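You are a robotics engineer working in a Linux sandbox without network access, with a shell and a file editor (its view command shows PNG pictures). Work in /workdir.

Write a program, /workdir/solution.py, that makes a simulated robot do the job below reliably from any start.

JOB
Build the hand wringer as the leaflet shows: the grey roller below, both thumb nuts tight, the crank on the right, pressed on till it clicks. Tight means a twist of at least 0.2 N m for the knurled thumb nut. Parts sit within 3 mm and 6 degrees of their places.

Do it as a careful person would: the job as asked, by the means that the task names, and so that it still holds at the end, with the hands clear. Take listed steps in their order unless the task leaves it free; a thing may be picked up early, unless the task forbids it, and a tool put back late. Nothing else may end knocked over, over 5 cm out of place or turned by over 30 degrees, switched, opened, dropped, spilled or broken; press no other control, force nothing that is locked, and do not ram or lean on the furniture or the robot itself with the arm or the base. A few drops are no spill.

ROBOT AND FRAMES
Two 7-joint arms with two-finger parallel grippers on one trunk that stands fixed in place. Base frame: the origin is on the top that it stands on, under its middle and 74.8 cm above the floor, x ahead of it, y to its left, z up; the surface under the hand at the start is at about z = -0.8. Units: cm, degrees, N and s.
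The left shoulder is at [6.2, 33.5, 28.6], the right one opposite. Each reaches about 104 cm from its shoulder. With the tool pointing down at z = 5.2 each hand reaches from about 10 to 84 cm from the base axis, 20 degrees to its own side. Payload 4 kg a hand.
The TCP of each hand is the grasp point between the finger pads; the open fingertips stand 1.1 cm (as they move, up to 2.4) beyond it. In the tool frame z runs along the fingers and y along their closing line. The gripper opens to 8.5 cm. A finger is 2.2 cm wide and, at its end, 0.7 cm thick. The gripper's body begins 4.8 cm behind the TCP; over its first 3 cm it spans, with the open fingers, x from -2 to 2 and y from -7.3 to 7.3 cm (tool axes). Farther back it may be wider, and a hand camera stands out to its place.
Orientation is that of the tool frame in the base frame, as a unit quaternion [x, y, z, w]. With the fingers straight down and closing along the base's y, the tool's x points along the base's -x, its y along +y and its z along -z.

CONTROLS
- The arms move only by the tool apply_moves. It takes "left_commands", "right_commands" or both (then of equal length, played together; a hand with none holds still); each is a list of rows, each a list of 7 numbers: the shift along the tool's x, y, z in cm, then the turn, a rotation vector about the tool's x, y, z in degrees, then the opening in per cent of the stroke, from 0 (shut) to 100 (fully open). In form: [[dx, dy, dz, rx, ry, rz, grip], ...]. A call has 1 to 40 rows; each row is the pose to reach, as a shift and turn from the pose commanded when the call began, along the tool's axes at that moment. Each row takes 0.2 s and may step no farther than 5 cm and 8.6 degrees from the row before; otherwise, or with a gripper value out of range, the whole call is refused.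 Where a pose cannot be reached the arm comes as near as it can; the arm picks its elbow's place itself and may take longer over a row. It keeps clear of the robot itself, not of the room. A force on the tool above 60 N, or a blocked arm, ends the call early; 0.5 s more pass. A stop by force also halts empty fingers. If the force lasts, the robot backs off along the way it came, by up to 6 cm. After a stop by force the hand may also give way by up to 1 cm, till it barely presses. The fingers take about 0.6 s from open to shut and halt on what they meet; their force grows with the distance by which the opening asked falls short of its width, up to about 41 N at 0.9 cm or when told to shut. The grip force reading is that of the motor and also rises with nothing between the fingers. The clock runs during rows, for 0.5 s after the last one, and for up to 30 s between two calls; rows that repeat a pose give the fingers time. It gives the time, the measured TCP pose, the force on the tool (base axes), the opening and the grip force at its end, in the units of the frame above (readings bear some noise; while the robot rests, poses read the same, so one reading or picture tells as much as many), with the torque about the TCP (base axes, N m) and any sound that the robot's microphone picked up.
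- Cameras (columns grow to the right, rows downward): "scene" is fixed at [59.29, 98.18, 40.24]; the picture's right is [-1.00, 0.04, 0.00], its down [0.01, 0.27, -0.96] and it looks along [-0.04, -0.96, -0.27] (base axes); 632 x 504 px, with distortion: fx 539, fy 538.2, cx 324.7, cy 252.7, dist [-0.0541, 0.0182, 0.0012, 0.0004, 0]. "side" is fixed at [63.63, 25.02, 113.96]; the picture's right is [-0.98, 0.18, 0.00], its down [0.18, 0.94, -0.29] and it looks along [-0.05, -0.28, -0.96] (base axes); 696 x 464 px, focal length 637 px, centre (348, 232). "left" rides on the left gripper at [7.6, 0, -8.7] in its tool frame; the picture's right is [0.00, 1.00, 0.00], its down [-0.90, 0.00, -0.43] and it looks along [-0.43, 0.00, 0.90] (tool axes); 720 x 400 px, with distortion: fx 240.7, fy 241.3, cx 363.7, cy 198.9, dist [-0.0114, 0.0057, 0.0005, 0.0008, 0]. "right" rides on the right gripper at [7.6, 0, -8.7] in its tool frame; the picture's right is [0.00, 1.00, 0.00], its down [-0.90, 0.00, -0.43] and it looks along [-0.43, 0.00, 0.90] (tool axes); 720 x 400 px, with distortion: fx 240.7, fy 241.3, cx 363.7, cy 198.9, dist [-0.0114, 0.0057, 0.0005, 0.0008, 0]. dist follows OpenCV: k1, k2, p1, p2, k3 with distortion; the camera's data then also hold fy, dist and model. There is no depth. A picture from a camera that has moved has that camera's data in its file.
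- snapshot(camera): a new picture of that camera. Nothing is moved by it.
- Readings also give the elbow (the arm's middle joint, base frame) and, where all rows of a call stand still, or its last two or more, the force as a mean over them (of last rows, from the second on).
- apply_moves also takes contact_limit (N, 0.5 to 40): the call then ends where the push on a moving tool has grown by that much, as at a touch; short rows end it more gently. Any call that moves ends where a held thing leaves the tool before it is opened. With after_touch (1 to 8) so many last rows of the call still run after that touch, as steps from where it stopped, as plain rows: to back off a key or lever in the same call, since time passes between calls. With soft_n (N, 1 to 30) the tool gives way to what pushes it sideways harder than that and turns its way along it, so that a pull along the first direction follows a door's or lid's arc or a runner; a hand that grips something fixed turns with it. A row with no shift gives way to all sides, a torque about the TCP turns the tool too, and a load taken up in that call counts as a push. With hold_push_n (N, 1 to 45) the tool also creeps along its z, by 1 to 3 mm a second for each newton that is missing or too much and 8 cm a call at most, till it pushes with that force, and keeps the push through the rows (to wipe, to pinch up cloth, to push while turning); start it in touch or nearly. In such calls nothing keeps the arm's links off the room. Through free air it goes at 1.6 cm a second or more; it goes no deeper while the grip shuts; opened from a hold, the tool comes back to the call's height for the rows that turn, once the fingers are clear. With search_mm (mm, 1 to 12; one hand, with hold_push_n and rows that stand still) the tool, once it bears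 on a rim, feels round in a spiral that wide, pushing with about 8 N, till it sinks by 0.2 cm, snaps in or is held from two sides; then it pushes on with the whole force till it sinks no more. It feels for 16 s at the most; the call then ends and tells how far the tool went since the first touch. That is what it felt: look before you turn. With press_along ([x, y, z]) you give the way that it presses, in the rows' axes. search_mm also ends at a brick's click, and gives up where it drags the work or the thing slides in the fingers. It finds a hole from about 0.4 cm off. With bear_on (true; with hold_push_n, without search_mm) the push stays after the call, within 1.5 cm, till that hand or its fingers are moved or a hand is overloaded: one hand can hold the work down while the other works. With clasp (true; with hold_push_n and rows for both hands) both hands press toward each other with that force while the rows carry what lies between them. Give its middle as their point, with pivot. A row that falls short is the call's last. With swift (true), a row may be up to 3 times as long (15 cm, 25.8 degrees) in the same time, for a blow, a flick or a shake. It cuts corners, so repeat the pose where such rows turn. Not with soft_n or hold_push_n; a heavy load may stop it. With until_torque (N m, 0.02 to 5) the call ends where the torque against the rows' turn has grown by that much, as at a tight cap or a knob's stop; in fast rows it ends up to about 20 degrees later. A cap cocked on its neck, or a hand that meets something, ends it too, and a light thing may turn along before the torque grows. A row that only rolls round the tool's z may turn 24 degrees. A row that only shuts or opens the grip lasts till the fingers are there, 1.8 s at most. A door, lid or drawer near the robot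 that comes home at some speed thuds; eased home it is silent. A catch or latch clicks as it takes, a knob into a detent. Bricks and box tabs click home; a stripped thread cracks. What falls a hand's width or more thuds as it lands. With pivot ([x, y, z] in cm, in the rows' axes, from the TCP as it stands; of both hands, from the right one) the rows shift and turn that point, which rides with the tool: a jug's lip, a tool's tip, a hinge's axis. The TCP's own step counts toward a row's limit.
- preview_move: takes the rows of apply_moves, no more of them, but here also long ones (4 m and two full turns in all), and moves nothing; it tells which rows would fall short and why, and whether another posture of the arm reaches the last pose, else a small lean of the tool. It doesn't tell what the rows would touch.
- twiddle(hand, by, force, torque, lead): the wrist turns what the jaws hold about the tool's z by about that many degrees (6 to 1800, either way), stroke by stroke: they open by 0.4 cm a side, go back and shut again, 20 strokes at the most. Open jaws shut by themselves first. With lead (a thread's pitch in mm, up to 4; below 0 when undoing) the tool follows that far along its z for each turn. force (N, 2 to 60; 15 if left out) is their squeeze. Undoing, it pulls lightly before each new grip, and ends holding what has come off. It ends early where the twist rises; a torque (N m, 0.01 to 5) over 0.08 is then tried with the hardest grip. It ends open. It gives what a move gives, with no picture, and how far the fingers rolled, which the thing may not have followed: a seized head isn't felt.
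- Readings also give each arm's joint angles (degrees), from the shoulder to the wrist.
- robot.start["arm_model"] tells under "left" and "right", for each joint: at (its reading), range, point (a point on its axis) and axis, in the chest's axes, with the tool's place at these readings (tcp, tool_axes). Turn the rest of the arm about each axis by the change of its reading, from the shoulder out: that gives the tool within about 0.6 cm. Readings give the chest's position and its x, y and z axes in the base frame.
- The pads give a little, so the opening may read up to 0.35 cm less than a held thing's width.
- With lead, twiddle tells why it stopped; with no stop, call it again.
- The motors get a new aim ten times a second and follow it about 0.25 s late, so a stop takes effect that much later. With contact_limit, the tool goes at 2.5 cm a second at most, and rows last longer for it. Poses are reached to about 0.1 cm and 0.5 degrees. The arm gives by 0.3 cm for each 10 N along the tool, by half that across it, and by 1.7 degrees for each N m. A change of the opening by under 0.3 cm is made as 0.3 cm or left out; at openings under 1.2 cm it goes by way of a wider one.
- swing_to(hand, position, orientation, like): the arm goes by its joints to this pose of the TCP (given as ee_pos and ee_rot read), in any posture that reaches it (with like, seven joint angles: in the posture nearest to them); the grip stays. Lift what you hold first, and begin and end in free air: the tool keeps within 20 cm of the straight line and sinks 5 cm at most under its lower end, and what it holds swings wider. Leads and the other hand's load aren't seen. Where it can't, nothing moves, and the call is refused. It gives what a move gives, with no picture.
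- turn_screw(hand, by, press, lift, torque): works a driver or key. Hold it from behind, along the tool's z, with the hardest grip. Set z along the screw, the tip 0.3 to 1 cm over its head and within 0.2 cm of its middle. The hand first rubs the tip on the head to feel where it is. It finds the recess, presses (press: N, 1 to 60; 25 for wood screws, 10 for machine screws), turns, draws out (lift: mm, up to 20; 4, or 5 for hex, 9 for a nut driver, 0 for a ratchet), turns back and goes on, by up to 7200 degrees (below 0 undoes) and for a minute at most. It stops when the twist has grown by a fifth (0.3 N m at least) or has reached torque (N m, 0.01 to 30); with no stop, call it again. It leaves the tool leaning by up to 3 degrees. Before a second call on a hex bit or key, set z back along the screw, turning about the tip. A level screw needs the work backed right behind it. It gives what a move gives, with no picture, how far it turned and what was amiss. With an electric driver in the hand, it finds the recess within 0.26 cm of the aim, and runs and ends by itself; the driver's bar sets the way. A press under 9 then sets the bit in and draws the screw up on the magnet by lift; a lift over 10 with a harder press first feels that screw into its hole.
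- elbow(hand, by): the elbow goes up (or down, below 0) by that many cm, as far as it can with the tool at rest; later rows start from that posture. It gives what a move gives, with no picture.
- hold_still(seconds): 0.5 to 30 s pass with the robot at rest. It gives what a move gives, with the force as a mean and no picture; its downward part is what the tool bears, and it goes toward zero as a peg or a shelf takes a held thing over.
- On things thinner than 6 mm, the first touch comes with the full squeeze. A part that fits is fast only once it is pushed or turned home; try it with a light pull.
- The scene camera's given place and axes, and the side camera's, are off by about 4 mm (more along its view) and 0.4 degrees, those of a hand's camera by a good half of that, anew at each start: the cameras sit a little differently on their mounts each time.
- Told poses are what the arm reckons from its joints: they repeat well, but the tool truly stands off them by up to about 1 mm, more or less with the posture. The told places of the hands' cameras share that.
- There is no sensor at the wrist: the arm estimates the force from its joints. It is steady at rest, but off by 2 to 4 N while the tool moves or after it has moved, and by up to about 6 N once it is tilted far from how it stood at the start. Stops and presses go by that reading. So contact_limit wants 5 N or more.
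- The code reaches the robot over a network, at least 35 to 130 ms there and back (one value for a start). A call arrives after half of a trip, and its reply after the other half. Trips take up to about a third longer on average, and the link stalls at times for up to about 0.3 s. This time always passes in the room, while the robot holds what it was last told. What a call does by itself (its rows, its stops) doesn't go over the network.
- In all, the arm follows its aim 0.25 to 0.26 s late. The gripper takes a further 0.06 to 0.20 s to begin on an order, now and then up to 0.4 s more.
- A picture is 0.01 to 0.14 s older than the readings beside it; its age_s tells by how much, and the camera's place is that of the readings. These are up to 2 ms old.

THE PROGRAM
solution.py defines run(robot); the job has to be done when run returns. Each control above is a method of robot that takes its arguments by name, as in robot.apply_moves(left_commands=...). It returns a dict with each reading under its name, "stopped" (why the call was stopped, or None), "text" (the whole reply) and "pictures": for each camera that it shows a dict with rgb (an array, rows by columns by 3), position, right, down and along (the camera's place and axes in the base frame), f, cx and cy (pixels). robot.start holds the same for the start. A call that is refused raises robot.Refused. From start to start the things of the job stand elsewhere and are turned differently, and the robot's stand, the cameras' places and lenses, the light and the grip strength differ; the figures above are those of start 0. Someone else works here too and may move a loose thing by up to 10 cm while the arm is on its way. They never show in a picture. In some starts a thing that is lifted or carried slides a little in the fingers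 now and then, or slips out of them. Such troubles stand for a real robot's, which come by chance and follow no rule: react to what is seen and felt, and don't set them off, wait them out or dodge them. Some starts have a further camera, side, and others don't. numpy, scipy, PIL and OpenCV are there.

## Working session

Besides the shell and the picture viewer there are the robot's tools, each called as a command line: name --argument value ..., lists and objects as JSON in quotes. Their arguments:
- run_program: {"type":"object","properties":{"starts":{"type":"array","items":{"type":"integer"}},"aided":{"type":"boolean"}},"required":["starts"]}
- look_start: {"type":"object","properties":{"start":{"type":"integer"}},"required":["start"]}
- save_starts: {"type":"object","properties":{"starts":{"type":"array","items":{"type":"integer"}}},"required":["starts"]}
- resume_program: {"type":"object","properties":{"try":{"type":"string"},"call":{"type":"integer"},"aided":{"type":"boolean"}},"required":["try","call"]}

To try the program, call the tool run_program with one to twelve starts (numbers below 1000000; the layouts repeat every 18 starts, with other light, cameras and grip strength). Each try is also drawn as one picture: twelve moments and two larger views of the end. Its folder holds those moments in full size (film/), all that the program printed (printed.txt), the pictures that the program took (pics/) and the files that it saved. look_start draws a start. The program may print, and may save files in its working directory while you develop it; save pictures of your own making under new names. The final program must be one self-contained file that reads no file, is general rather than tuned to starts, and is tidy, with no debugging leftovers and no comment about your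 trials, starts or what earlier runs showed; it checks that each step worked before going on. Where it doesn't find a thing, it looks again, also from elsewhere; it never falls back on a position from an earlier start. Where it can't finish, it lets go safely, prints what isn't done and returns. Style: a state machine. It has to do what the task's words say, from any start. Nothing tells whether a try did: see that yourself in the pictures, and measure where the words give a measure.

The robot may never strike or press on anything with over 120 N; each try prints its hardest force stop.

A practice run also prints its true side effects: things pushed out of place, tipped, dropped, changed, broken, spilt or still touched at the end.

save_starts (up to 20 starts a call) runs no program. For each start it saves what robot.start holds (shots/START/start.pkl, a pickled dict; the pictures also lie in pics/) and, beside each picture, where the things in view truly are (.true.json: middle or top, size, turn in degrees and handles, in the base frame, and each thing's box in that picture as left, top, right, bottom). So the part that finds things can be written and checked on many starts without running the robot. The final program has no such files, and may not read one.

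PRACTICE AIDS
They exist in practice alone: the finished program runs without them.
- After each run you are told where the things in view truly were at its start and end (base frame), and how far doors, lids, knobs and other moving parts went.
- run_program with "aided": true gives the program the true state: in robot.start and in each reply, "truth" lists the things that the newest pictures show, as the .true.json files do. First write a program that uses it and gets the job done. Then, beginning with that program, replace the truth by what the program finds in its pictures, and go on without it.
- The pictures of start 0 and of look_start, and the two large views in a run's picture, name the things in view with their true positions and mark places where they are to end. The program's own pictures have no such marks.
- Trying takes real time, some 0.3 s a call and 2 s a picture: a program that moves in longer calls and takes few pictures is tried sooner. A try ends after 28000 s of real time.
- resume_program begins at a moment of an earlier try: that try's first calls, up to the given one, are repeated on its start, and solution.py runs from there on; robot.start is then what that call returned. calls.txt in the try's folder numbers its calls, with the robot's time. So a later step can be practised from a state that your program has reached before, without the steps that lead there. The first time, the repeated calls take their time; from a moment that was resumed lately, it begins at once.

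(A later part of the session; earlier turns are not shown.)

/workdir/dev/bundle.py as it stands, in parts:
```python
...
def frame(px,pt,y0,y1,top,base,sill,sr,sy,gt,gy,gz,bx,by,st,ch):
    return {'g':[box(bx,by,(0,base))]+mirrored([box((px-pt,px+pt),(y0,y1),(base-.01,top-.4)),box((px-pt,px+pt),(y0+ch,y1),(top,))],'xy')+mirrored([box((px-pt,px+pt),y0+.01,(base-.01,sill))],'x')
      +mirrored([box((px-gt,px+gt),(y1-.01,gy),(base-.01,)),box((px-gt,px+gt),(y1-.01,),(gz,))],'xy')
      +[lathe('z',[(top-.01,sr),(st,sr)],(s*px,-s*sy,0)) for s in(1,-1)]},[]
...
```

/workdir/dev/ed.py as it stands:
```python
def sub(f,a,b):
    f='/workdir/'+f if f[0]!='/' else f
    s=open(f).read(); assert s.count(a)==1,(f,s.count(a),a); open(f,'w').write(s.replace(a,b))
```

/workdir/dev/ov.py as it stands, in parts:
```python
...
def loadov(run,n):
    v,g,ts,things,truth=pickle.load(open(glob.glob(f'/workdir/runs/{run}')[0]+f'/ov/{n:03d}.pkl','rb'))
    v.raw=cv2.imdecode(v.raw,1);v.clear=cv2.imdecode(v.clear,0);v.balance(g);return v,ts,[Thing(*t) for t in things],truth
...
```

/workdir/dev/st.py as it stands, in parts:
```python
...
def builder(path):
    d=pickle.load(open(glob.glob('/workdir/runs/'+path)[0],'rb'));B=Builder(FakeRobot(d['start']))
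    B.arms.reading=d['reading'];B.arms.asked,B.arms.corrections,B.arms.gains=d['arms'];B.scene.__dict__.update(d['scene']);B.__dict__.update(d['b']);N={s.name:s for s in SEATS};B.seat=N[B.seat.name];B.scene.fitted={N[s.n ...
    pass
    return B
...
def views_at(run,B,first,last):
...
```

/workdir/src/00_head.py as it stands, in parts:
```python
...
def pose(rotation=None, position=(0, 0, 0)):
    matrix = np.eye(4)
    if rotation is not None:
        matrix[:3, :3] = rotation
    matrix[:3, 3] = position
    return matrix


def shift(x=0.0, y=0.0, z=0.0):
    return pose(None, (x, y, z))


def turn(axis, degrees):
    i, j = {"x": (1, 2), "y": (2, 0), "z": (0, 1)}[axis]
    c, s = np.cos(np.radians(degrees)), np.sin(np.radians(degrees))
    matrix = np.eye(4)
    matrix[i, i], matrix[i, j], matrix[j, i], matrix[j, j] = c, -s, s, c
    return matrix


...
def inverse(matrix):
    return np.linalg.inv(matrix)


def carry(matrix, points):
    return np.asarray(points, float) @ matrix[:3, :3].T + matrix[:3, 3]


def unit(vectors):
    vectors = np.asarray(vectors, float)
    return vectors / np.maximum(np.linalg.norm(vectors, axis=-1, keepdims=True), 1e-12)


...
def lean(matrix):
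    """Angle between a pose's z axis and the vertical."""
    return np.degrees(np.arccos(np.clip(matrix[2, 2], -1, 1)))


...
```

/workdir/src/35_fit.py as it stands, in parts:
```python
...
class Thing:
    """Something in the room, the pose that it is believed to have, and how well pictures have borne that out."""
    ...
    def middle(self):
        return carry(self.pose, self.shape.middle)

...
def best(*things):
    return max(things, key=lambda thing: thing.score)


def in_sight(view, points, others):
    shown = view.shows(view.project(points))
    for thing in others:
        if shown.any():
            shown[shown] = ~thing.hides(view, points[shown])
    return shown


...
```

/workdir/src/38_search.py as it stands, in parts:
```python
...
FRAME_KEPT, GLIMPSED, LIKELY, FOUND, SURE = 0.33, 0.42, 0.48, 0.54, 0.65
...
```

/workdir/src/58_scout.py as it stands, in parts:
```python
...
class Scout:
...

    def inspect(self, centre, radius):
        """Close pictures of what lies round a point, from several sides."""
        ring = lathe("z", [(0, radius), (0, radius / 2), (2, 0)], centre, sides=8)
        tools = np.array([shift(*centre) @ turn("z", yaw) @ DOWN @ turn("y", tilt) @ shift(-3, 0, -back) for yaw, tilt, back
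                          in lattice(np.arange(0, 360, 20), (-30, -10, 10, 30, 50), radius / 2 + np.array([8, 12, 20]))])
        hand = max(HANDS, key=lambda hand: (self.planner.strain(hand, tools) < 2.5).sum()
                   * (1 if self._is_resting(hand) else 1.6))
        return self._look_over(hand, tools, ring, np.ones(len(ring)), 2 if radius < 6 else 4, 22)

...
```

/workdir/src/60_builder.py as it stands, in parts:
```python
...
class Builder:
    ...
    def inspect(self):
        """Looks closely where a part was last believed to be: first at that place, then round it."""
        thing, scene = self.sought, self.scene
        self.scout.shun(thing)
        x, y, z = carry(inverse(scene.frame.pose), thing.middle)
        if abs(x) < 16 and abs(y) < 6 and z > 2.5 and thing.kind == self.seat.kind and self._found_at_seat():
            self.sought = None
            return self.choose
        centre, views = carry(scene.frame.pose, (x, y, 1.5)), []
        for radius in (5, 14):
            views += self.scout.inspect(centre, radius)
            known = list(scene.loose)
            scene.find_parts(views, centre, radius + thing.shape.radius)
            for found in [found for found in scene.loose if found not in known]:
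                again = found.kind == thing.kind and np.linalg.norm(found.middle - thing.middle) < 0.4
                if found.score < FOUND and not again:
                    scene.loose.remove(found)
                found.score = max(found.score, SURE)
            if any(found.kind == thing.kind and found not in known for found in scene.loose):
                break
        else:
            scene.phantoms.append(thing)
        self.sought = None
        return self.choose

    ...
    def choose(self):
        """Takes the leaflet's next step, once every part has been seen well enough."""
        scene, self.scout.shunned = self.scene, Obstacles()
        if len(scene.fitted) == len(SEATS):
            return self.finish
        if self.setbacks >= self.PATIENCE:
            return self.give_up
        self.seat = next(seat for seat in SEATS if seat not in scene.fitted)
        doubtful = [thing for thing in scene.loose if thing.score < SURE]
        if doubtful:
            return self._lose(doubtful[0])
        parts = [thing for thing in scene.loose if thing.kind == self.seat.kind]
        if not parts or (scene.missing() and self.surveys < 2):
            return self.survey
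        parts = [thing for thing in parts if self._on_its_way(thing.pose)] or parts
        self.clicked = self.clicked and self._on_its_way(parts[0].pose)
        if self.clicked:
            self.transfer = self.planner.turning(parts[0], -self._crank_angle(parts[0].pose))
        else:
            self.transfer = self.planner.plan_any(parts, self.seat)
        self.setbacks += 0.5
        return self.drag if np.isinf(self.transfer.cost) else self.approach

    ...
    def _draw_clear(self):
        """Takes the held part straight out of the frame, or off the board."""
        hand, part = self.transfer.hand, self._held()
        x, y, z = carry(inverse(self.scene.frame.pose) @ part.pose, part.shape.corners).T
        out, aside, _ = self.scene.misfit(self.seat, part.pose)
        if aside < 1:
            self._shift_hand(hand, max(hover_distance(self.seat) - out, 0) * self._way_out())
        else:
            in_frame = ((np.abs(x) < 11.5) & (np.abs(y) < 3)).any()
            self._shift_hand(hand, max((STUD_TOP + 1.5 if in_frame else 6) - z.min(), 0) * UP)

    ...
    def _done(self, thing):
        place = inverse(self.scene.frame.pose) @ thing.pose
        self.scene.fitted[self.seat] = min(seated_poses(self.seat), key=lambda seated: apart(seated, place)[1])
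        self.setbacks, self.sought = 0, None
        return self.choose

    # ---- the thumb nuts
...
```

View /workdir/v/a.png

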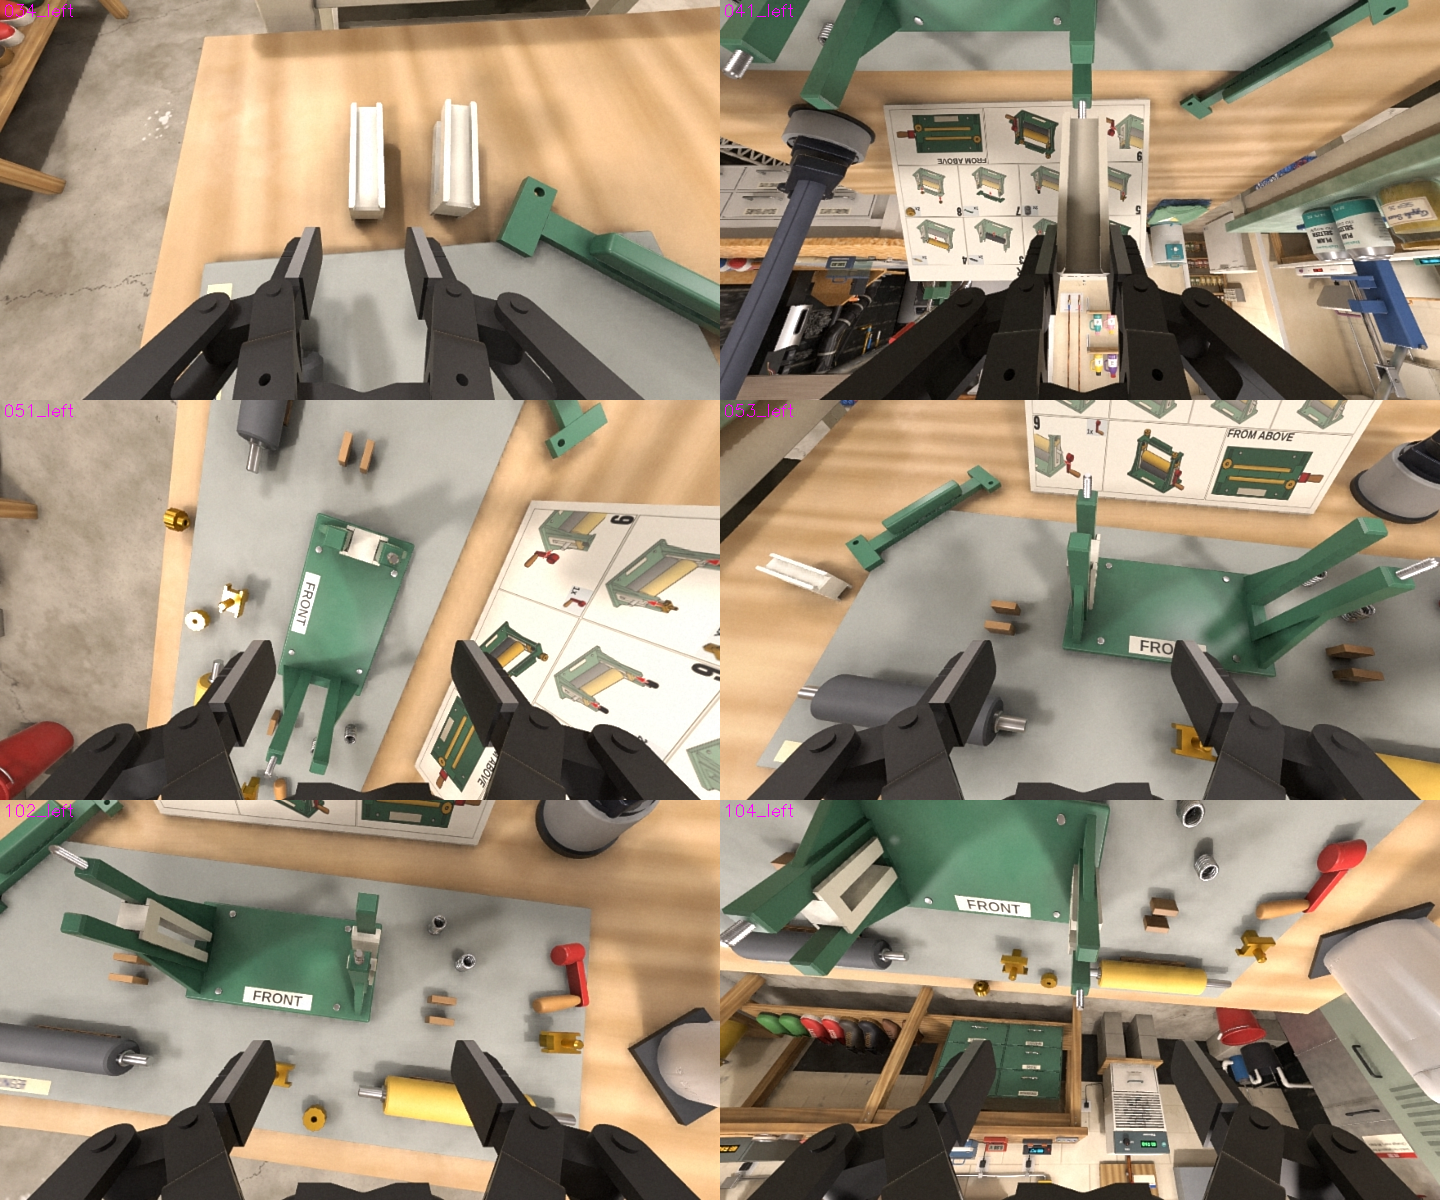

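```bash
cd /workdir && cat src/38_search.py && cat dev/st.py
```

```text
# ---------------------------------------------------------------- searching the pictures

LEVEL, LEANING, ANYHOW = (1, 1, 0.03, 0.3, 0.3, 20), (0.5, 0.5, 0.3, 15, 15, 20), (1, 1, 1, 25, 25, 25)
FRAME_KEPT, GLIMPSED, LIKELY, FOUND, SURE = 0.33, 0.42, 0.48, 0.54, 0.65


def lying(axis, *angles):
    return [turn(axis, angle) for angle in angles]


# The ways in which each kind of thing comes to rest: first the usual ones, then the rare ones.
RESTS = {
    "liner": (lying("x", 0, 180), lying("x", 90) + lying("y", 90)),
    "block": (lying("x", 0), lying("x", 25, 58, 90, 122) + lying("y", 25, 60, 90)),
    "spring": (lying("x", 0, 90), lying("x", 45)),
    "nut": (lying("x", 0, 180), lying("x", 46, 90)),
    "bar": (lying("x", 0) + lying("y", 3.5), lying("y", 7.5, 13) + lying("x", 90, 142, 180)),
    "crank": ([turn("y", -2.3) @ rest for rest in lying("x", 86, -86)], lying("y", -90, 55)),
    "grey roller": (lying("x", 0), lying("y", 7)),
    "yellow roller": (lying("x", 0), lying("y", -7, 7)),
}
ROUND = ("spring", "nut")


def resting(kind, rest, yaws):
    """Poses of a thing that rests in one way on the plane z = 0, with its middle over the origin."""
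    shape = SHAPES[kind]
    x, y, _ = carry(rest, shape.inner.mean(axis=0) if kind in ("crank", "yellow roller") else shape.middle)
    if abs(rest[2, 2]) > 0.9999 and kind in (*ROUND, "liner", "block", "bar", "grey roller", "frame"):
        yaws = yaws[:1] if kind in ROUND else yaws[yaws < yaws[0] + 180]
    return [turn("z", yaw) @ shift(-x, -y, -carry(rest, shape.corners)[:, 2].min()) @ rest for yaw in yaws]


def search(kind, views, others, poses, offsets, spread=LEVEL, axes=None, slack=1.5):
    """The best fit among the poses, each tried at all the offsets."""
    guesses = []
    for place in poses:
        drawn = outlines(Thing(kind, place), views, others, most=200)
        if drawn:
            scores = sum(o.share * o.scan(offsets, slack) for o in drawn) / (sum(o.share for o in drawn) + 0.2)
            for _ in range(3 if len(poses) == 1 < len(offsets) else 1):
                peak = offsets[scores.argmax()]
                guesses.append((scores.max(), shift(*peak) @ place))
                scores -= np.linalg.norm(offsets - peak, axis=1) < 0.25
    reaches = (3 * slack, 3 * slack, 2 * slack, 3, 2, 2, 1.5)
    return best(Thing(kind, poses[0]), *(fit(kind, guess, views, others, spread, axes, reaches)
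                                         for _, guess in sorted(guesses, key=lambda guess: -guess[0])[:3]))


def likely_spots(kind, views, known, board, near=(0, 0), radius=np.inf):
    """Places, in the board's axes, where all pictures show the colour of that kind; the likeliest first."""
    shape, cell = SHAPES[kind], 0.5
    heights = {"liner": (0.6, 1.0, 3, 6), "block": (0.1, 1.2, 2.4), "spring": (0.1, 1.1), "bar": (0.2, 1.0),
               "crank": (0.3, 1.2), "frame": (1.0,)}.get(kind, (1.6,))
    xs, ys = np.arange(-55, 55, cell), np.arange(-20, 26, cell)
    grid = lattice(xs, ys, heights)
    points = carry(board.pose, grid)
    pixels = [view.project(points) for view in views]
    paints = np.array([v.look_up(v.paint(shape.paints[0]), p) * v.shows(p) for v, p in zip(views, pixels)])
    some = np.flatnonzero((paints.max(axis=0) > 0.4) & (np.linalg.norm(grid[:, :2] - near, axis=1) < radius))
    weights = np.array([v.shows(p[some]) * v.focal[0] / 8 / np.linalg.norm(points[some] - v.pose[:3, 3], axis=1)
                        for v, p in zip(views, pixels)])
    for (index, view), thing in itertools.product(enumerate(views), [*known, Thing("floor", board.pose)]):
        weights[index] *= ~thing.hides(view, points[some], 99 if thing.shape.paints[0] == shape.paints[0] else 1.5)
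    votes = np.zeros(len(points))
    votes[some] = (weights * paints[:, some]).sum(axis=0) / (weights.sum(axis=0) + 0.3)
    heat = ramp(votes, 0.3, 0.9).reshape(len(xs), len(ys), -1)
    heat = (np.minimum.accumulate(heat, axis=2) if kind == "liner" else heat).mean(axis=2)
    cells, spots = grid[::len(heights), :2].reshape(len(xs), len(ys), 2), []
    for _ in range(8):
        blurred = ndimage.gaussian_filter(heat, 0.25 * shape.radius / cell, mode="constant")
        if blurred.max() < 0.06:
            break
        centre = cells.reshape(-1, 2)[blurred.argmax()]
        for _ in range(3):
            mass = heat * (np.linalg.norm(cells - centre, axis=2) < (1.8 if kind == "block" else shape.radius))
            centre = np.average(cells.reshape(-1, 2), axis=0, weights=mass.ravel() + 1e-12)
        heat = heat - mass
        spots.append(centre)
    return spots


def propped(kind, centre, views, known):
    """The best fit of a thing that leans on something near a point, in whatever way."""
    middle, steps = shift(*SHAPES[kind].middle), np.linspace(-2, 2, 7)
    poses = np.array([pose(rotation, centre) for rotation in Rotation.random(400, 0).as_matrix()]) @ inverse(middle)

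    def refined(guesses):
        return best(*(fit(kind, guess, views, known, ANYHOW, reaches=(10, 8, 6, 6, 4, 4, 3, 2, 2, 1.5)) for guess in guesses))

    thing = refined(search(kind, views, known, batch, lattice(steps, steps, steps), ANYHOW, slack=4).pose
                    for batch in np.split(poses, 8))
    return refined(thing.pose @ middle @ flip @ quarter @ inverse(middle)
                   for flip in lying("x", 0, 180) for quarter in lying("z", 0, 90))


def depth_in(board, thing):
    """How far a thing would reach into the board or the table."""
    corners = carry(inverse(board.pose) @ thing.pose, thing.shape.corners)
    beside = (np.abs(corners[:, :2]) > BOARD_HALF - 0.5).any(axis=1)
    return -(corners[:, 2] + BOARD_THICKNESS * beside).min()


def identify(kinds, spot, views, known, board, frame, thorough):
    """Which of the kinds lies at a spot on the board, on the frame's foot or on the table, and how."""
    centre = carry(board.pose, [[*spot, 1.5]])
    on_foot = (np.abs(carry(inverse(frame.pose), centre)[0, :2]) < FOOT_HALF + 1).all()
    views = sorted((view for view in views if in_sight(view, centre, known)[0]),
                   key=lambda view: np.linalg.norm(centre - view.pose[:3, 3]))
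    beyond, found = (np.abs(spot) - BOARD_HALF).max(), Thing("board", board.pose)
    for stage, kind in itertools.product((0, 1), kinds):
        if stage and found.score > SURE + 0.05:
            break
        radius = SHAPES[kind].radius
        steps = np.linspace(-1, 1, 15) * (0.5 + min(0.4 * radius, 3))
        sunk = [0, -0.5, -1] if on_foot else [0] if beyond < -2 else [1] if beyond > radius + 1 else [0, 0.5, 1]
        offsets = lattice(steps, steps, -BOARD_THICKNESS * np.array(sunk)) @ board.pose[:3, :3].T
        for rest in RESTS[kind][stage]:
            poses = resting(kind, rest, np.arange(0, 360, 15 if radius < 4 else 10 if radius < 8 else 5))
            thing = search(kind, views[:4], known, board.pose @ shift(*spot) @ poses, offsets)
            if thing.score > max(FOUND, found.score) - 0.14 and len(views) > 1:
                leaning = fit(kind, fit(kind, thing.pose, views[:6], known, LEANING).pose, views[:4], known, LEANING)
                leaning.score -= 0.035 + 0.2 * max(depth_in(board, leaning) - 0.4, 0)
                thing = best(thing, leaning)
            thing.score -= 0.03 * (rest[2, 2] < -0.3)
            found = best(found, thing)
    for kind in kinds if thorough and found.score < SURE and len(views) > 1 else ():
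        thing = propped(kind, centre[0] + UP, views[:4], known)
        thing.score = min(thing.score - 0.05, SURE - 0.01) * (depth_in(board, thing) < 0.25)
        found = best(found, thing)
    return found
from data import *
def builder(path):
    d=pickle.load(open(glob.glob('/workdir/runs/'+path)[0],'rb'));B=Builder(FakeRobot(d['start']))
    B.arms.reading=d['reading'];B.arms.asked,B.arms.corrections,B.arms.gains=d['arms'];B.scene.__dict__.update(d['scene']);B.__dict__.update(d['b']);N={s.name:s for s in SEATS};B.seat=N[B.seat.name];B.scene.fitted={N[s.name]:p for s,p in B.scene.fitted.items()}
    pass
    return B
import json
def views_at(run,B,first,last):
    d=glob.glob('/workdir/runs/'+run)[0];calls=[int(l.split()[0]) for l in open(d+'/calls.txt') if 'snapshot' in l]
    fs=sorted((f for f in glob.glob(d+'/pics/*.png') if '/000_' not in f),key=lambda f:int(f.split('/')[-1].split('_')[0]));assert len(fs)==len(calls),(len(fs),len(calls));out=[]
    for n,f in zip(calls,fs):
        if first<=n<=last:
            j=json.load(open(f[:-4]+'.json'));j['rgb']=cv2.imread(f)[...,::-1].copy();h=f.split('_')[-1][:-4]
            st=B.arms.robot.start;p0=st['pictures'][h];cam=lambda p:pose(np.array([p['right'],p['down'],p['along']]).T,p['position'])
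            j={**p0,**j};v=View(h,j,B.arms.corrections[h],B.arms.gains[h]);v.mask_gripper(cam(j)@inverse(cam(p0))@rtool(st,h),8.5);v.n=n;out.append(v)
    return out
```

```bash
cd /workdir && sed -n 1,175p src/35_fit.py; sed -n 1,30p src/25_parts.py
```

```text
# ---------------------------------------------------------------- fitting shapes to pictures

class Thing:
    """Something in the room, the pose that it is believed to have, and how well pictures have borne that out."""

    def __init__(self, kind, place):
        self.kind, self.shape, self.pose, self.score = kind, SHAPES[kind], place, 0.0

    @property
    def middle(self):
        return carry(self.pose, self.shape.middle)

    def hides(self, view, points, behind=0.0):
        """Whether the thing covers the points, or those that lie so much farther along the same rays."""
        eye, local = (carry(inverse(self.pose), p) for p in (view.pose[:3, 3], points))
        return self.shape.hides(eye, local + behind * unit(local - eye))

    def overlaps(self, other):
        return (other.shape.distances(carry(inverse(other.pose) @ self.pose, self.shape.inner)) < 0.1).mean() > 0.15


def best(*things):
    return max(things, key=lambda thing: thing.score)


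def in_sight(view, points, others):
    shown = view.shows(view.project(points))
    for thing in others:
        if shown.any():
            shown[shown] = ~thing.hides(view, points[shown])
    return shown


class Outline:
    """The edges of a thing as one picture should show them; their normals point out of the thing."""

    def __init__(self, thing, view, others=(), most=1500):
        shape, others = thing.shape, [other for other in others if other is not thing]
        eye = carry(inverse(thing.pose), view.pose[:3, 3])
        seen, rim, thinning = shape.edges_seen(eye, most)
        shown = in_sight(view, carry(thing.pose, np.vstack([shape.points[seen], shape.inner])), others)
        self.inner = carry(thing.pose, shape.inner[shown[len(seen):]])
        self.share = shown[:len(seen)].mean() if len(seen) else 0.0
        seen, rim = seen[shown[:len(seen)]], rim[shown[:len(seen)]]
        local, tangents = shape.points[seen], shape.tangents[seen]
        outward = unit(np.cross(tangents, local - eye))
        outward *= np.where((outward * (shape.normal_a + shape.normal_b)[seen]).sum(1) < 0, -1, 1)[:, None]
        beside = local + outward * (3.2 / view.focal[0] * carry(inverse(view.pose) @ thing.pose, local)[:, 2:])
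        rim[rim] = np.isinf(shape.entry(eye, beside[rim])[0])
        self.view, self.paint, self.rim, self.outer = view, shape.paints[0], rim, carry(thing.pose, beside[rim])
        self.points = carry(thing.pose, local)
        self.pixels, self.slopes = view.project(self.points), view.slopes(self.points)
        along, out = ((self.slopes @ (v @ thing.pose[:3, :3].T)[..., None])[..., 0] for v in (tangents, outward))
        self.normals = unit(along)[:, ::-1] * [1, -1]
        self.normals *= np.where((self.normals * out).sum(1) < 0, -1, 1)[:, None]
        self.lengths = np.linalg.norm(along, axis=1) * shape.lengths[seen] * thinning
        self.bins = np.int32(np.arctan2(*self.normals.T[::-1]) / np.pi * View.BINS + View.BINS + 0.5) % View.BINS

    def matches(self, reach):
        """For each edge sample, how many pixels outward the likeliest edge lies, and how distinct it is."""
        steps = np.arange(-reach - 1.5, reach + 1.51, 0.5)
        places = self.pixels[:, None] + steps[:, None] * self.normals[:, None]
        aside = (self.normals[:, ::-1] * [1, -1])[:, None]
        profiles = sample(self.view.image, np.array([places - aside, places, places + aside]))
        across = np.linalg.norm((profiles[:, :, 2:] - profiles[:, :, :-2]).mean(axis=0), axis=-1)
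        along = np.linalg.norm(profiles[2] - profiles[0], axis=-1)[:, 2:-2] / 2
        before, at, after = across[:, :-2], across[:, 1:-1], across[:, 2:]
        distinct = at ** 2 / (at ** 2 + 2 * along ** 2 + 30) * ((at >= before) & (at > after))
        best = (distinct * at ** 0.25 * np.exp(-1.4 * (steps[2:-2] / reach) ** 2)).argmax(axis=1)
        before, at, after, distinct = (a[np.arange(len(best)), best] for a in (before, at, after, distinct))
        return steps[2:-2][best] + np.clip((after - before) / (2 * at - before - after + 1e-6), -1, 1) / 4, distinct

    def equations(self, reach):
        """Each sample's miss in pixels and its weight in a least-squares fit."""
        misses, distinct = self.matches(reach)
        weights = distinct * np.minimum(self.lengths / 4, 1.5) * np.where(self.rim, 1, 0.6)
        return misses, weights / (1 + (misses / (0.4 * reach)) ** 2) * (1.5 / reach)

    def rates(self, axes):
        """How the samples' pixels move outward with shifts along and turns about the given axes."""
        pulls = (self.normals[:, None] @ self.slopes)[:, 0] @ axes[:3, :3]
        return np.c_[pulls, np.cross(carry(inverse(axes), self.points), pulls)]

    def colour(self, offsets):
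        """How well the thing's colour fills the outline and ends there, for each offset of the thing."""
        chart = self.view.paint(self.paint)
        inside, outside = (self.view.look_up(chart, self._shifted(points, offsets)).mean(axis=1) if len(points) else 0.3
                           for points in (self.inner, self.outer))
        return inside - outside

    def scan(self, offsets, slack):
        """A rough agreement with the picture for each offset of the thing."""
        edges = self.view.look_up(self.view.edges(slack), self._shifted(self.points, offsets), self.bins)
        return np.float32(edges) @ self._importance() + 0.3 * self.colour(offsets)

    def agreement(self):
        """From about 0 where the picture shows nothing of the kind to 1 where every edge is in its place."""
        misses, distinct = self.matches(2.0)
        edges = (np.sqrt(distinct) * np.exp(-0.5 * (misses / 0.8) ** 2)) @ self._importance()
        return 0.7 * edges + 0.3 * np.mean(self.colour(np.zeros((1, 3))))

    def _importance(self):
        """The edges within the outline count nearly as much as the outline, however few they are."""
        totals = np.where(self.rim, self.lengths @ self.rim, self.lengths @ ~self.rim)
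        weights = self.lengths / (totals + 0.1 * self.lengths.sum())
        return weights / weights.sum()

    def _shifted(self, points, offsets):
        moves = np.float32(offsets) @ np.float32(self.view.slopes(points)).reshape(-1, 3).T
        return moves.reshape(len(offsets), -1, 2) + np.float32(self.view.project(points))


def outlines(thing, views, others=(), most=1500):
    drawn = (Outline(thing, view, others, most) for view in views)
    return [outline for outline in drawn if len(outline.points) > 5]


def agreement(thing, views, others=()):
    """How well the pictures bear out a thing's pose; it counts for less where none of them shows much of it."""
    drawn = outlines(thing, views, others)
    if not drawn:
        return 0.0
    mean = np.average([o.agreement() for o in drawn], weights=[o.lengths.sum() ** 2 for o in drawn])
    return mean * min(1.0, 0.4 + 2 * max(o.share for o in drawn))


def stiffness(spread):
    """Weights that hold a fit near its first guess, from spreads in cm and in degrees."""
    return 1 / np.r_[spread[:3], np.radians(spread[3:])] ** 2


def fit(kind, guess, views, others, spread, axes=None, reaches=(4, 3, 3, 2, 2, 1.5)):
    """A thing moved from a guessed pose onto the pictures' edges, by about the spread along and about the axes."""
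    thing = Thing(kind, guess)
    axes = shift(*thing.middle) if axes is None else axes
    first, hold, step = inverse(axes) @ thing.pose, np.diag(stiffness(spread)), np.zeros(6)
    if kind in SPIN_AXIS:
        spin = first[:3, SPIN_AXIS[kind]]
        hold[3:, 3:] += 1e8 * np.outer(spin, spin)
    for reach in reaches:
        normal, pull = hold.copy(), -hold @ step
        for outline in outlines(thing, views, others):
            (misses, weights), rates = outline.equations(reach), outline.rates(axes)
            normal += rates.T @ (weights[:, None] * rates)
            pull += rates.T @ (weights * misses)
        step += np.linalg.solve(normal, pull)
        thing.pose = axes @ nudge(step) @ first
    thing.score = agreement(thing, views, others)
    return thing


def lattice(*axes):
    return np.stack(np.meshgrid(*axes, indexing="ij"), axis=-1).reshape(-1, len(axes))


def pad_strips(view):
    """The grey strips on the finger pads, which tie a hand's camera to its gripper."""
    return [Thing("pad strip", view.tool @ shift(0, side * (view.opening / 2 + 0.435), fingertip(view.opening)))
            for side in (-1, 1)]


def mount_offset(views):
    """Roughly how far a hand's camera sits off its told place, along its own axes."""
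    offsets = lattice(np.linspace(-0.6, 0.6, 21), np.linspace(-0.6, 0.6, 21), np.linspace(-1, 1, 21))
    scores = -0.05 * (offsets ** 2).sum(axis=1)
    for view in views[:3]:
        whole = view.unmasked()
        whole.pose = view.told
        for strip in pad_strips(view):
            scores += Outline(strip, whole).scan(-offsets @ view.told[:3, :3].T, 1.0)
    return offsets[scores.argmax()]


def calibrate(things, views, corrections, spread=(2, 2, 1, 0.02, 0.02, 10)):

# ---------------------------------------------------------------- the wringer

POST_X, STUD_Y, POST_TOP, STUD_TOP = 9.5, 1.95, 13.95, 15.6
FOOT_HALF, BOARD_HALF, BOARD_THICKNESS = np.array([11.0, 6.0]), np.array([36.95, 15.95]), 0.9
BOARD_FITTINGS = (("holder", -18, 0.5), ("holder", 19, 0.5), ("cradle", -23.5, -9.5), ("cradle", 21.5, -9.5))
FRAME_ON_BOARD = shift(0, 4, 0)
THREAD_PITCH, THREAD_RUN, TIGHT = 0.1, 0.6, 0.2
TALLEST_PART = 8.5
UP = np.array([0, 0, 1.0])


def roller_shape(paint, right_end):
    return Shape({paint: [lathe("x", [(-7.8, 1.8), (-7.6, 2), (7.6, 2), (7.8, 1.8)], sides=32)],
                  "steel": [lathe("x", [(-8.2, 0.9), (8.2, 0.9)], sides=16),
                            lathe("x", [(-10.72, 0.6), (right_end, 0.6)], sides=16)]}, spacing=0.4)


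SHAPES = {
    "board": Shape({"board": [box(*BOARD_HALF, (-BOARD_THICKNESS, 0))]}, spacing=1.5),
    "leaflet": Shape({"white": [np.vstack([box(21.1, (-9.5, 4.0), (0,)), box(21.1, (5.5, 5.7), (26.4,))])]},
                     spacing=1.2),
    "frame": Shape({"green": [box(*FOOT_HALF, (0.15, 0.93))]
                    + mirrored([box((8.8, 10.2), (1.26, 2.65), (0.9, POST_TOP))], "xy")
                    + mirrored([box((8.8, 10.2), 1.3, (0.9, 2.2))], "x")
                    + mirrored([box((9.14, 9.86), (2.6, 5.5), (0.9,)), box((9.14, 9.86), (2.6,), (9.4,))], "xy"),
                    "steel": [lathe("z", [(POST_TOP - 0.02, 0.28), (STUD_TOP, 0.28)], (s * POST_X, -s * STUD_Y, 0), 12)
                              for s in (-1, 1)]}, spacing=0.35),
    "liner": Shape({"white": mirrored([box((0.75, 1.15), (0.63, 1.7), (0.35, 7.85)), box((0.86, 1.15), (0.63, 1.7), (0,)),
                                       box((0.75, 1.05), (0.7, 1.7), (8.2,))], "xy")
```

```bash
cd /workdir/dev && sed -n 28,62p ../src/25_parts.py; cat ov.py; ls ../runs/046_start204/ov | head -12 | tr '\n' ' '; ls ../runs/046_start204/*.pkl | head -8
```

```text
                              for s in (-1, 1)]}, spacing=0.35),
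    "liner": Shape({"white": mirrored([box((0.75, 1.15), (0.63, 1.7), (0.35, 7.85)), box((0.86, 1.15), (0.63, 1.7), (0,)),
                                       box((0.75, 1.05), (0.7, 1.7), (8.2,))], "xy")
                    + mirrored([box(0.8, (0.63, 1.2), (0.35, 7.85)), box(0.8, (0.7, 1.2), (8.2,)),
                                box(0.9, (0.63, 1.08), (0,))], "y")
                    + [box(1.15, 0.65, (0, 1.2))]}, spacing=0.3),
    "block": Shape({"gold": [box(0.69, 0.58, (0, 1.9)), box(0.77, 1.2, (1.87, 3.08)),
                             lathe("z", [(3.0, 0.475), (4.85, 0.475), (5, 0.41)], sides=16)]
                    + mirrored([box((0.75, 1.15), 1.7, (2.12, 2.83)), box((0.86, 1.15), 1.7, (1.87,)),
                                box((0.75, 1.05), 1.7, (3.08,))], "x")}, spacing=0.18),
    "spring": Shape({"coil": [lathe("z", [(0, 0.76), (0.13, 0.89), (2.07, 0.89), (2.2, 0.76)], sides=32)]}, spacing=0.15,
                    holes=[(lathe("z", [(z, 0.62)]), way * UP) for z, way in ((0.14, -1), (2.06, 1))]),
    "nut": Shape({"gold": [lathe("z", [(0.6, 1.24), (1.68, 1.24)], sides=36), lathe("z", [(0, 0.71), (0.62, 0.71)])]},
                 holes=[(lathe("z", [(1.68, 0.29)], sides=16), UP), (lathe("z", [(0, 0.38)], sides=16), -UP)],
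                 spacing=0.16),
    "bar": Shape({"green": [box(8.42, 1.0, (0, 0.78)), box(5.2, 0.79, (0.76, 2.32))]
                  + mirrored([box((8.4, 10.6), 2.8, (0, 0.78))], "x")}, spacing=0.3,
                 holes=[(lathe("z", [(z, 0.35)], (s * POST_X, -s * STUD_Y, 0)), way * UP)
                        for s in (-1, 1) for z, way in ((0, -1), (0.78, 1))]),
    "grey roller": roller_shape("slate", 10.72),
    "yellow roller": roller_shape("gold", 12.75),
    "crank": Shape({"red": [lathe("x", [(0, 1.17), (2.18, 1.17)], sides=32),
                            np.vstack([box((0, 0.77), 0.75, (-0.5,)),
                                       lathe("x", [(0, 0.78), (0.77, 0.78)], (0, 0, -5.55), 12)])],
                    "wood": [lathe("x", [(0.75, 0.58), (4.2, 0.93), (5.7, 0.8)], (0, 0, -5.55), 16)]},
                   holes=[(lathe("x", [(0, 0.76)]), np.array([-1.0, 0, 0]))], spacing=0.2),
    "floor": Shape({"white": [box(90, (-90, -20), (-1.2, -1))]}, spacing=30),
    "column": Shape({"white": [lathe("z", [(0, 5.0), (33, 5.0)], sides=12), box(5.6, 5.6, (-1, 0.3))]}, spacing=5),
    "mast": Shape({"white": [lathe("z", [(-1, 5.6), (8, 5.6)], sides=12), box((-9, 7.5), 4, (8, 12)),
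                             box((-5, 2), 2, (12, 90))]}, spacing=5),
    "pad strip": Shape({"board": [box((1.09, 1.1), 0.26, (-3.78, -0.38))]}, spacing=0.1),
    "holder": Shape({"wood": mirrored([box(1.4, (0.78, 1.58), (0, 2.1))], "y")}),
    "cradle": Shape({"wood": mirrored([box(5.05, (1.4, 1.9), (0, 0.5))], "y")}),
}
SPIN_AXIS = {"spring": 2, "nut": 2, "grey roller": 0, "yellow roller": 0}
"""ov.py RUN_start n n n ... [-s scale] [-c radius] : overlay of logged fits"""
from data import *
import sys
def loadov(run,n):
    v,g,ts,things,truth=pickle.load(open(glob.glob(f'/workdir/runs/{run}')[0]+f'/ov/{n:03d}.pkl','rb'))
    v.raw=cv2.imdecode(v.raw,1);v.clear=cv2.imdecode(v.clear,0);v.balance(g);return v,ts,[Thing(*t) for t in things],truth
if __name__=='__main__':
    import argparse
    p=argparse.ArgumentParser();p.add_argument('run');p.add_argument('n',type=int,nargs='+');p.add_argument('-s',type=float,default=2);p.add_argument('-c',type=int,default=110);p.add_argument('-k',type=int,default=3);p.add_argument('-r',action='store_true');a=p.parse_args()
    ims=[]
    for n in a.n:
        v,ts,things,_=loadov(a.run,n);b={}
        for k,P,sc,nm in ts:
            if k not in b or sc>b[k][0]+.03: b[k]=(sc,Thing(k,P))
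        T=[x[1] for x in b.values()];im=draw(v,[] if a.r else T,a.s,(T[0].middle,a.c) if a.c else None,T+[t for t in things if t.kind not in b or t.kind!='frame']).copy()
        cv2.putText(im,str(n),(3,16),0,.55,(0,255,255),2);ims.append(im)
    grid_img(ims,min(a.k,len(ims)))
027.pkl 032.pkl 034.pkl 038.pkl 045.pkl 057.pkl 062.pkl 066.pkl 069.pkl 074.pkl 076.pkl 080.pkl ../runs/046_start204/st020_choose.pkl
../runs/046_start204/st020_inspect.pkl
../runs/046_start204/st024_choose.pkl
../runs/046_start204/st038_inspect.pkl
../runs/046_start204/st042_choose.pkl
../runs/046_start204/st048_recover.pkl
../runs/046_start204/st050_inspect.pkl
../runs/046_start204/st055_choose.pkl
```

```bash
cd /workdir/dev && cat > t.py <<'E'
from ov import *
import re
FL=shift(z=8.2)@turn('x',180)
rows=[]
for d in sorted(glob.glob('/workdir/runs/04[2-6]_*')):
    run=d.split('/')[-1];L=[(int(m[1]),m[2]) for m in re.finditer(r'\[(\d+)\] (\w+) t=',open(d+'/log.txt').read())];out=[]
    for f in sorted(glob.glob(d+'/ov/*.pkl')):
        n=int(f[-7:-4])
        if n>140: break
        v,ts,things,_=loadov(run,n);c=[t for t in ts if t[0]=='liner']
        if not c: continue
        st=[s for k,s in L if k<n][-1];P=max(c,key=lambda t:t[2])[1];t=Thing('liner',P)
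        oth=[o for o in things if not(o.kind=='liner' and np.linalg.norm(o.middle-t.middle)<2)]
        sp=(.2,.2,.2,2,2,2)
        a=fit('liner',P,[v],oth,sp);b=fit('liner',P@FL,[v],oth,sp)
        out.append(f'{st[:3]}{n}/{lean(P):.0f}:{100*a.score:.0f}{100*(b.score-a.score):+.0f}')
    print(run[2:3],run[9:],' '.join(out),flush=True)
E
python3 t.py
```

```text
2 130 app28/0:78-11 car33/1:72+2 ali35/0:72+1 rel39/0:64-9 app41/90:89-13 car46/93:88-15 set50/90:85-13 app53/90:75-12 car58/0:67-23 set62/0:75-16 app64/0:79-5 car69/0:76+1 ali71/0:75+3 rel75/1:54-9
2 141 app25/0:80-11 car30/1:76+1 ali32/1:73+3 rel36/0:72-10 app38/0:70+0 car43/0:69+4 ali45/2:72-1 rel49/1:69-3
3 126 app24/0:73-11 car29/1:71+0 ali31/1:71-2 rel37/0:62+4 app39/0:68-12 car44/0:74-6 ali46/0:76-6 rel50/0:71-3
3 127 app21/0:79-11 car26/0:75-1 ali28/0:77-1 rel32/1:63-8 app34/89:90-14 car39/94:84-16 set43/90:84-14 app45/90:73-13 car50/0:73-25 set54/0:77-17 app56/0:78-10 car61/0:79-1 ali63/0:80-1 rel67/0:62-8
3 128 app34/0:77-5 car39/1:74+3 ali41/0:76-1 rel45/1:68-10 app51/0:79-12 car56/0:74-5 ali58/0:75-8 rel62/0:62-8
3 129 app29/0:77-5 car34/0:75-2 ali36/2:75-1 rel42/0:61-5 app44/1:70-17 car49/0:72-10 ali51/1:72-9 rel55/0:71-9
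3 131 app20/0:84-13 app31/0:82-6 car36/0:76-0 ali38/1:78-1 rel42/1:63-11 app45/0:77-15 car50/1:76-2 ali52/0:79-2 rel56/1:61+1
3 132 app20/90:97-3 car25/89:85-3 set29/90:81-3 app32/91:82-1 car37/1:54-4 ali39/0:56-6 rel43/0:59-3 app46/91:96-2 car51/89:86-4 set55/90:83-3 app58/91:84-2 car63/3:60-5 ali65/1:58-4 rel69/1:68-6
3 133 app25/0:77-7 car30/0:75+3 ali32/0:78-0 rel36/1:62-7 app38/0:76-7 car43/0:75+0 ali45/0:76-1 rel49/1:63-8
3 134 app20/0:75-11 car25/1:74-2 ali27/0:75+1 rel31/1:61-6 app34/0:70-3 car39/0:78+3 ali41/0:82-1 rel45/2:59-5
3 135 app21/0:79-14 car26/1:75+1 ali28/1:75-2 rel32/1:62-7 app34/89:90-15 car39/92:84-15 set43/90:89-13 app45/90:79-14 car50/0:71-27 set54/0:78-18 app56/0:80-11 car61/1:75+1 ali63/1:76+1 rel67/1:70-11
4 136 app20/0:79-4 car25/1:79+1 ali27/0:76+3 rel33/1:66+9 app35/94:90-2 car40/90:79+2 set44/90:90-0 app47/91:92-2 car52/4:59-5 ali54/2:59-5 rel58/1:67-7
4 137 app20/0:79-12 car25/1:70+2 ali27/1:71+1 rel31/1:66-6 app37/90:86-17 car42/90:79-18 set46/90:85-16 app49/90:74-14 car54/0:72-21 set58/0:75-15 app60/0:78-12 car65/0:79-2 ali67/0:78-2 rel71/0:58+3
4 138 
4 139 app24/0:80-12 car29/1:76-4 ali31/1:74+3 rel35/1:67-16 app37/90:27-4 app44/91:89-16 car49/89:83-16 set53/90:86-13 app56/90:77-11 car61/0:72-24 set65/0:77-17 app67/0:79-11 car72/1:78-2 ali74/0:75+0 rel78/0:70-3
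4 140 app26/0:74-8 car31/1:76+4 ali33/0:79+1 rel37/0:73-8 app39/89:91-6 car44/91:88-10 set48/90:84-2 app50/90:80-3 car55/5:83-2 ali57/1:86-1 rel63/0:67+6
4 142 app20/0:79-12 car25/1:73-0 ali27/0:77-0 rel31/1:64-6 app33/0:77-12 car38/1:76-1 ali40/1:80-2 rel44/1:68-9
4 143 app25/0:74-10 car30/1:73+1 ali32/1:73+2 rel36/1:64-8 app38/0:75-11 car43/1:80-11 ali45/0:80-11 rel49/0:73-4
5 146 app28/0:71-10 car33/1:75-2 ali35/0:76-2 rel39/0:74-4 app41/0:75-12 car46/1:74-0 ali48/0:72-0 rel52/0:52+3
5 154 app25/0:72-9 car30/0:73-6 ali32/0:78-9 rel36/0:68-4 app38/90:69-17 car43/90:74-24 set47/90:70-15 app50/91:70+0 car55/0:63-10 ali57/0:65-13 rel61/0:64+1
5 156 app25/0:78-3 car30/2:69+4 ali32/2:74+1 rel36/0:68-2 app38/91:85-14 car43/88:80-19 set47/90:75-14 app49/90:72-9 car54/0:73-25 set58/0:78-16 app60/0:75-7 car65/1:75+0 ali67/0:77-2 rel71/0:73-9
5 161 app21/0:80-11 car26/2:74-3 ali28/1:73-2 rel34/0:72-5 app36/0:80-13 car41/0:80-12 ali43/0:81-13 rel47/0:77-10
6 200 app20/0:74-4 car25/1:74-1 ali27/0:72+3 rel31/1:61-16 app33/0:71-4 car38/1:77+2 ali40/1:81+2 rel44/1:61-1
6 204 app27/91:63+8 car32/2:59-5 ali34/1:61-7 rel38/3:66-8 app45/90:86-3 app57/90:84-13 car62/90:83-27 set66/90:78-17 app69/90:66-0 car74/3:67-13 ali76/0:67-13 rel80/0:67+2
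6 208 app20/0:77-9 car25/0:77-11 car27/0:77-16 ali29/0:82-17 ins31/1:60-10 fee34/1:82-14 ins36/1:65-13 fee39/0:80-14 ins41/2:52-12 rel44/1:74-12 app46/90:82-13 app58/89:79-13 car63/94:72-16 set67/90:60-10 app70/90:77-14 car75/0:72-28 set79/0:77-15 app81/0:76-4 car86/1:72-1 ali88/1:73+1 rel92/1:58-11
6 210 app21/0:76+1 car26/1:67+1 ali28/2:71+4 rel34/1:65+4 app36/91:74-13 car41/88:73-19 set45/90:69-12 app47/90:60-10 car52/1:70-22 set56/0:71-13 app58/0:73-7 car63/0:78+1 ali65/0:78+2 rel69/0:70-15
6 212 app30/0:72-12 car35/1:72-0 ali37/0:76-2 rel41/1:68-7 app43/89:92-2 car48/91:89-13 set52/90:83-3 app55/90:81+1 car60/1:76-3 ali62/0:79-4 rel66/1:72+1
6 215 app33/0:74-10 car38/2:65+2 car40/2:72-2 ali42/1:72-3 rel46/1:66-9 app52/0:71-12 car57/1:70-8 ali59/0:71-8 rel63/0:70-4
```

```bash
cd /workdir/dev && cat > t.py <<'E'
from st import *
import re
FL=shift(z=8.2)@turn('x',180);sp=(.2,.2,.2,2,2,2)
for d in sorted(glob.glob('/workdir/runs/04[2-6]_*')):
    run=d.split('/')[-1];fs=sorted(glob.glob(d+'/st*choose.pkl'))
    if not fs: continue
    B=builder(fs[0][14:]);n=int(fs[0].split('/st')[-1][:3]);ly=[t for t in B.scene.loose if t.kind=='liner' and lean(t.pose)>30];out=[]
    if ly:
      V=views_at(run,B,0,n)
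      for t in ly:
        oth=B.scene.things(t);v=sorted((v for v in V if in_sight(v,t.middle[None],oth)[0]),key=lambda v:np.linalg.norm(t.middle-v.pose[:3,3]))[:4]
        a=fit('liner',t.pose,v,oth,sp);b=fit('liner',t.pose@FL,v,oth,sp);out.append(f'{"narrow" if abs(t.pose[2,1])>.7 else "flat"} {100*t.score:.0f} {100*a.score:.0f}{100*(b.score-a.score):+.0f}')
    L=[(int(m[1]),m[2]) for m in re.finditer(r'\[(\d+)\] (\w+) t=',open(d+'/log.txt').read())]
    for (n0,s0),(n1,s1),(n2,s2) in zip(L,L[1:],L[2:]):
        if (s0,s1)==('release','inspect'):
            B=builder(f'{run}/st{n2:03d}_choose.pkl')
            if B.seat.kind!='liner' or B.seat not in B.scene.fitted: continue
            P=B.scene.frame.pose@B.scene.fitted.pop(B.seat);V=views_at(run,B,n1+1,n2);oth=B.scene.things()
            for v in V:
                a=fit('liner',P,[v],oth,sp);b=fit('liner',P@FL,[v],oth,sp);e=carry(inverse(P),v.pose[:3,3])-(0,0,6);out.append(f'| x{unit(e)[0]:.2f} d{np.linalg.norm(e):.0f} {100*a.score:.0f}{100*(b.score-a.score):+.0f}')
    if out: print(run,' '.join(out),flush=True)
E
python3 t.py
```

```text
042_start130 flat 77 77-9
042_start141 | x0.13 d22 80-6 | x-0.03 d22 72-3
043_start127 flat 77 75-7
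043_start128 | x-0.08 d22 71+2 | x0.05 d22 65+16
043_start132 narrow 84 86-4 narrow 83 83-6
043_start133 | x-0.04 d23 73-11 | x0.26 d22 81-5
043_start135 flat 79 79-11
044_start136 narrow 80 81-6
044_start137 flat 76 78-12 | x0.06 d22 77-4 | x-0.38 d22 90-12
044_start138 flat 62 60-12
044_start139 flat 82 81-12
044_start140 narrow 77 77-6
045_start154 narrow 56 57-6
045_start156 flat 71 70-11
046_start200 | x0.05 d22 67-8 | x-0.29 d22 82-13
046_start204 narrow 72 71-6 narrow 67 67+5 | x-0.04 d22 57+17 | x0.07 d22 79+5 | x0.04 d22 70-3 | x-0.08 d21 73+3
046_start208 narrow 74 74-7 | x-0.05 d22 70-8 | x0.09 d22 75+1
046_start210 flat 71 60-13
046_start212 narrow 79 78-4
046_start215 | x-0.04 d22 73-14 | x0.15 d22 75-7
```

```bash
cd /workdir/dev && python3 - <<'E'
from ed import sub
sub('src/38_search.py', '''def identify(kinds,''', '''def either_end(liner, views, others):
    """A liner as it is believed to be, or end for end if that fits better; upside down has to fit clearly better."""
    kept, turned = (fit("liner", liner.pose @ flip, views, others, (0.2, 0.2, 0.2, 2, 2, 2))
                    for flip in (np.eye(4), shift(z=8.2) @ turn("x", 180)))
    turned.score += liner.score - kept.score - 0.05 * (lean(turned.pose) > 150)
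    return best(liner, turned)


def identify(kinds,''')
sub('src/38_search.py', '''        found = best(found, thing)
    return found
''', '''        found = best(found, thing)
    return either_end(found, views[:4], known) if found.kind == "liner" else found
''')
sub('src/58_scout.py', '''    def inspect(self, centre, radius):
        """Close pictures of what lies round a point, from several sides."""''', '''    def inspect(self, centre, radius, along=None):
        """Close pictures of what lies round a point, from several sides or roughly along an axis."""''')
sub('src/58_scout.py', '''        hand = max(HANDS, key=lambda hand: (self.planner.strain''', '''        if along is not None:
            eyes = np.array([carry(tool, self.arms.mounts["left"]) for tool in tools])
            tools = tools[np.abs(unit(eyes - centre) @ along) > 0.55]
        hand = max(HANDS, key=lambda hand: (self.planner.strain''')
sub('src/60_builder.py', '''        if self.setbacks >= self.PATIENCE:
            return self.give_up
        self.seat = next(seat for seat in SEATS if seat not in scene.fitted)
''', '''        if self.seat in scene.fitted:
            self.seat, self.setbacks = SEATS[len(scene.fitted)], 0
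        if self.setbacks >= self.PATIENCE:
            return self.give_up
''')
sub('src/60_builder.py', '''        self.setbacks, self.sought = 0, None
        return self.choose
''', '''        self.sought = None
        return self.check_slot if thing.kind == "liner" else self.choose

    def check_slot(self):
        """Looks at the broad side of a fitted liner, since no other shows clearly that its slot is open at the top."""
        scene, liner = self.scene, Thing("liner", self.scene.frame.pose @ self.scene.fitted[self.seat])
        views = self.scout.inspect(liner.middle + 3 * UP, 5, along=liner.pose[:3, 0])
        seen = either_end(liner, views, [scene.frame])
        if seen is not liner:
            print(f"{self.seat.name}: it is upside down")
            del scene.fitted[self.seat]
            seen.score = SURE
            scene.loose.append(seen)
        return self.choose
''')
sub('src/60_builder.py', '''        if aside < 1:
''', '''        if aside < 1 and part.kind == "crank":
''')
E
grep -n "_done\|_found_at_seat" ../src/60_builder.py; cat cfg.sh
```

```text
71:        if not (any(thing.kind == self.seat.kind for thing in self.scene.loose) or self._found_at_seat()):
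81:        if abs(x) < 16 and abs(y) < 6 and z > 2.5 and thing.kind == self.seat.kind and self._found_at_seat():
101:    def _found_at_seat(self):
109:            self._done(thing)
389:        return self._done(seen) if self._is_home(seen) else self._lose(part)
391:    def _done(self, thing):
467:            return self._done(nut)
#!/bin/sh
# cfg.sh '"key":val,...'
echo "{\"save\":[\"choose\",\"recover\",\"inspect\",\"replan\",\"turn_down\",\"drag\"]${1:+,$1}}" > /workdir/dev/cfg.json; cat /workdir/dev/cfg.json
```

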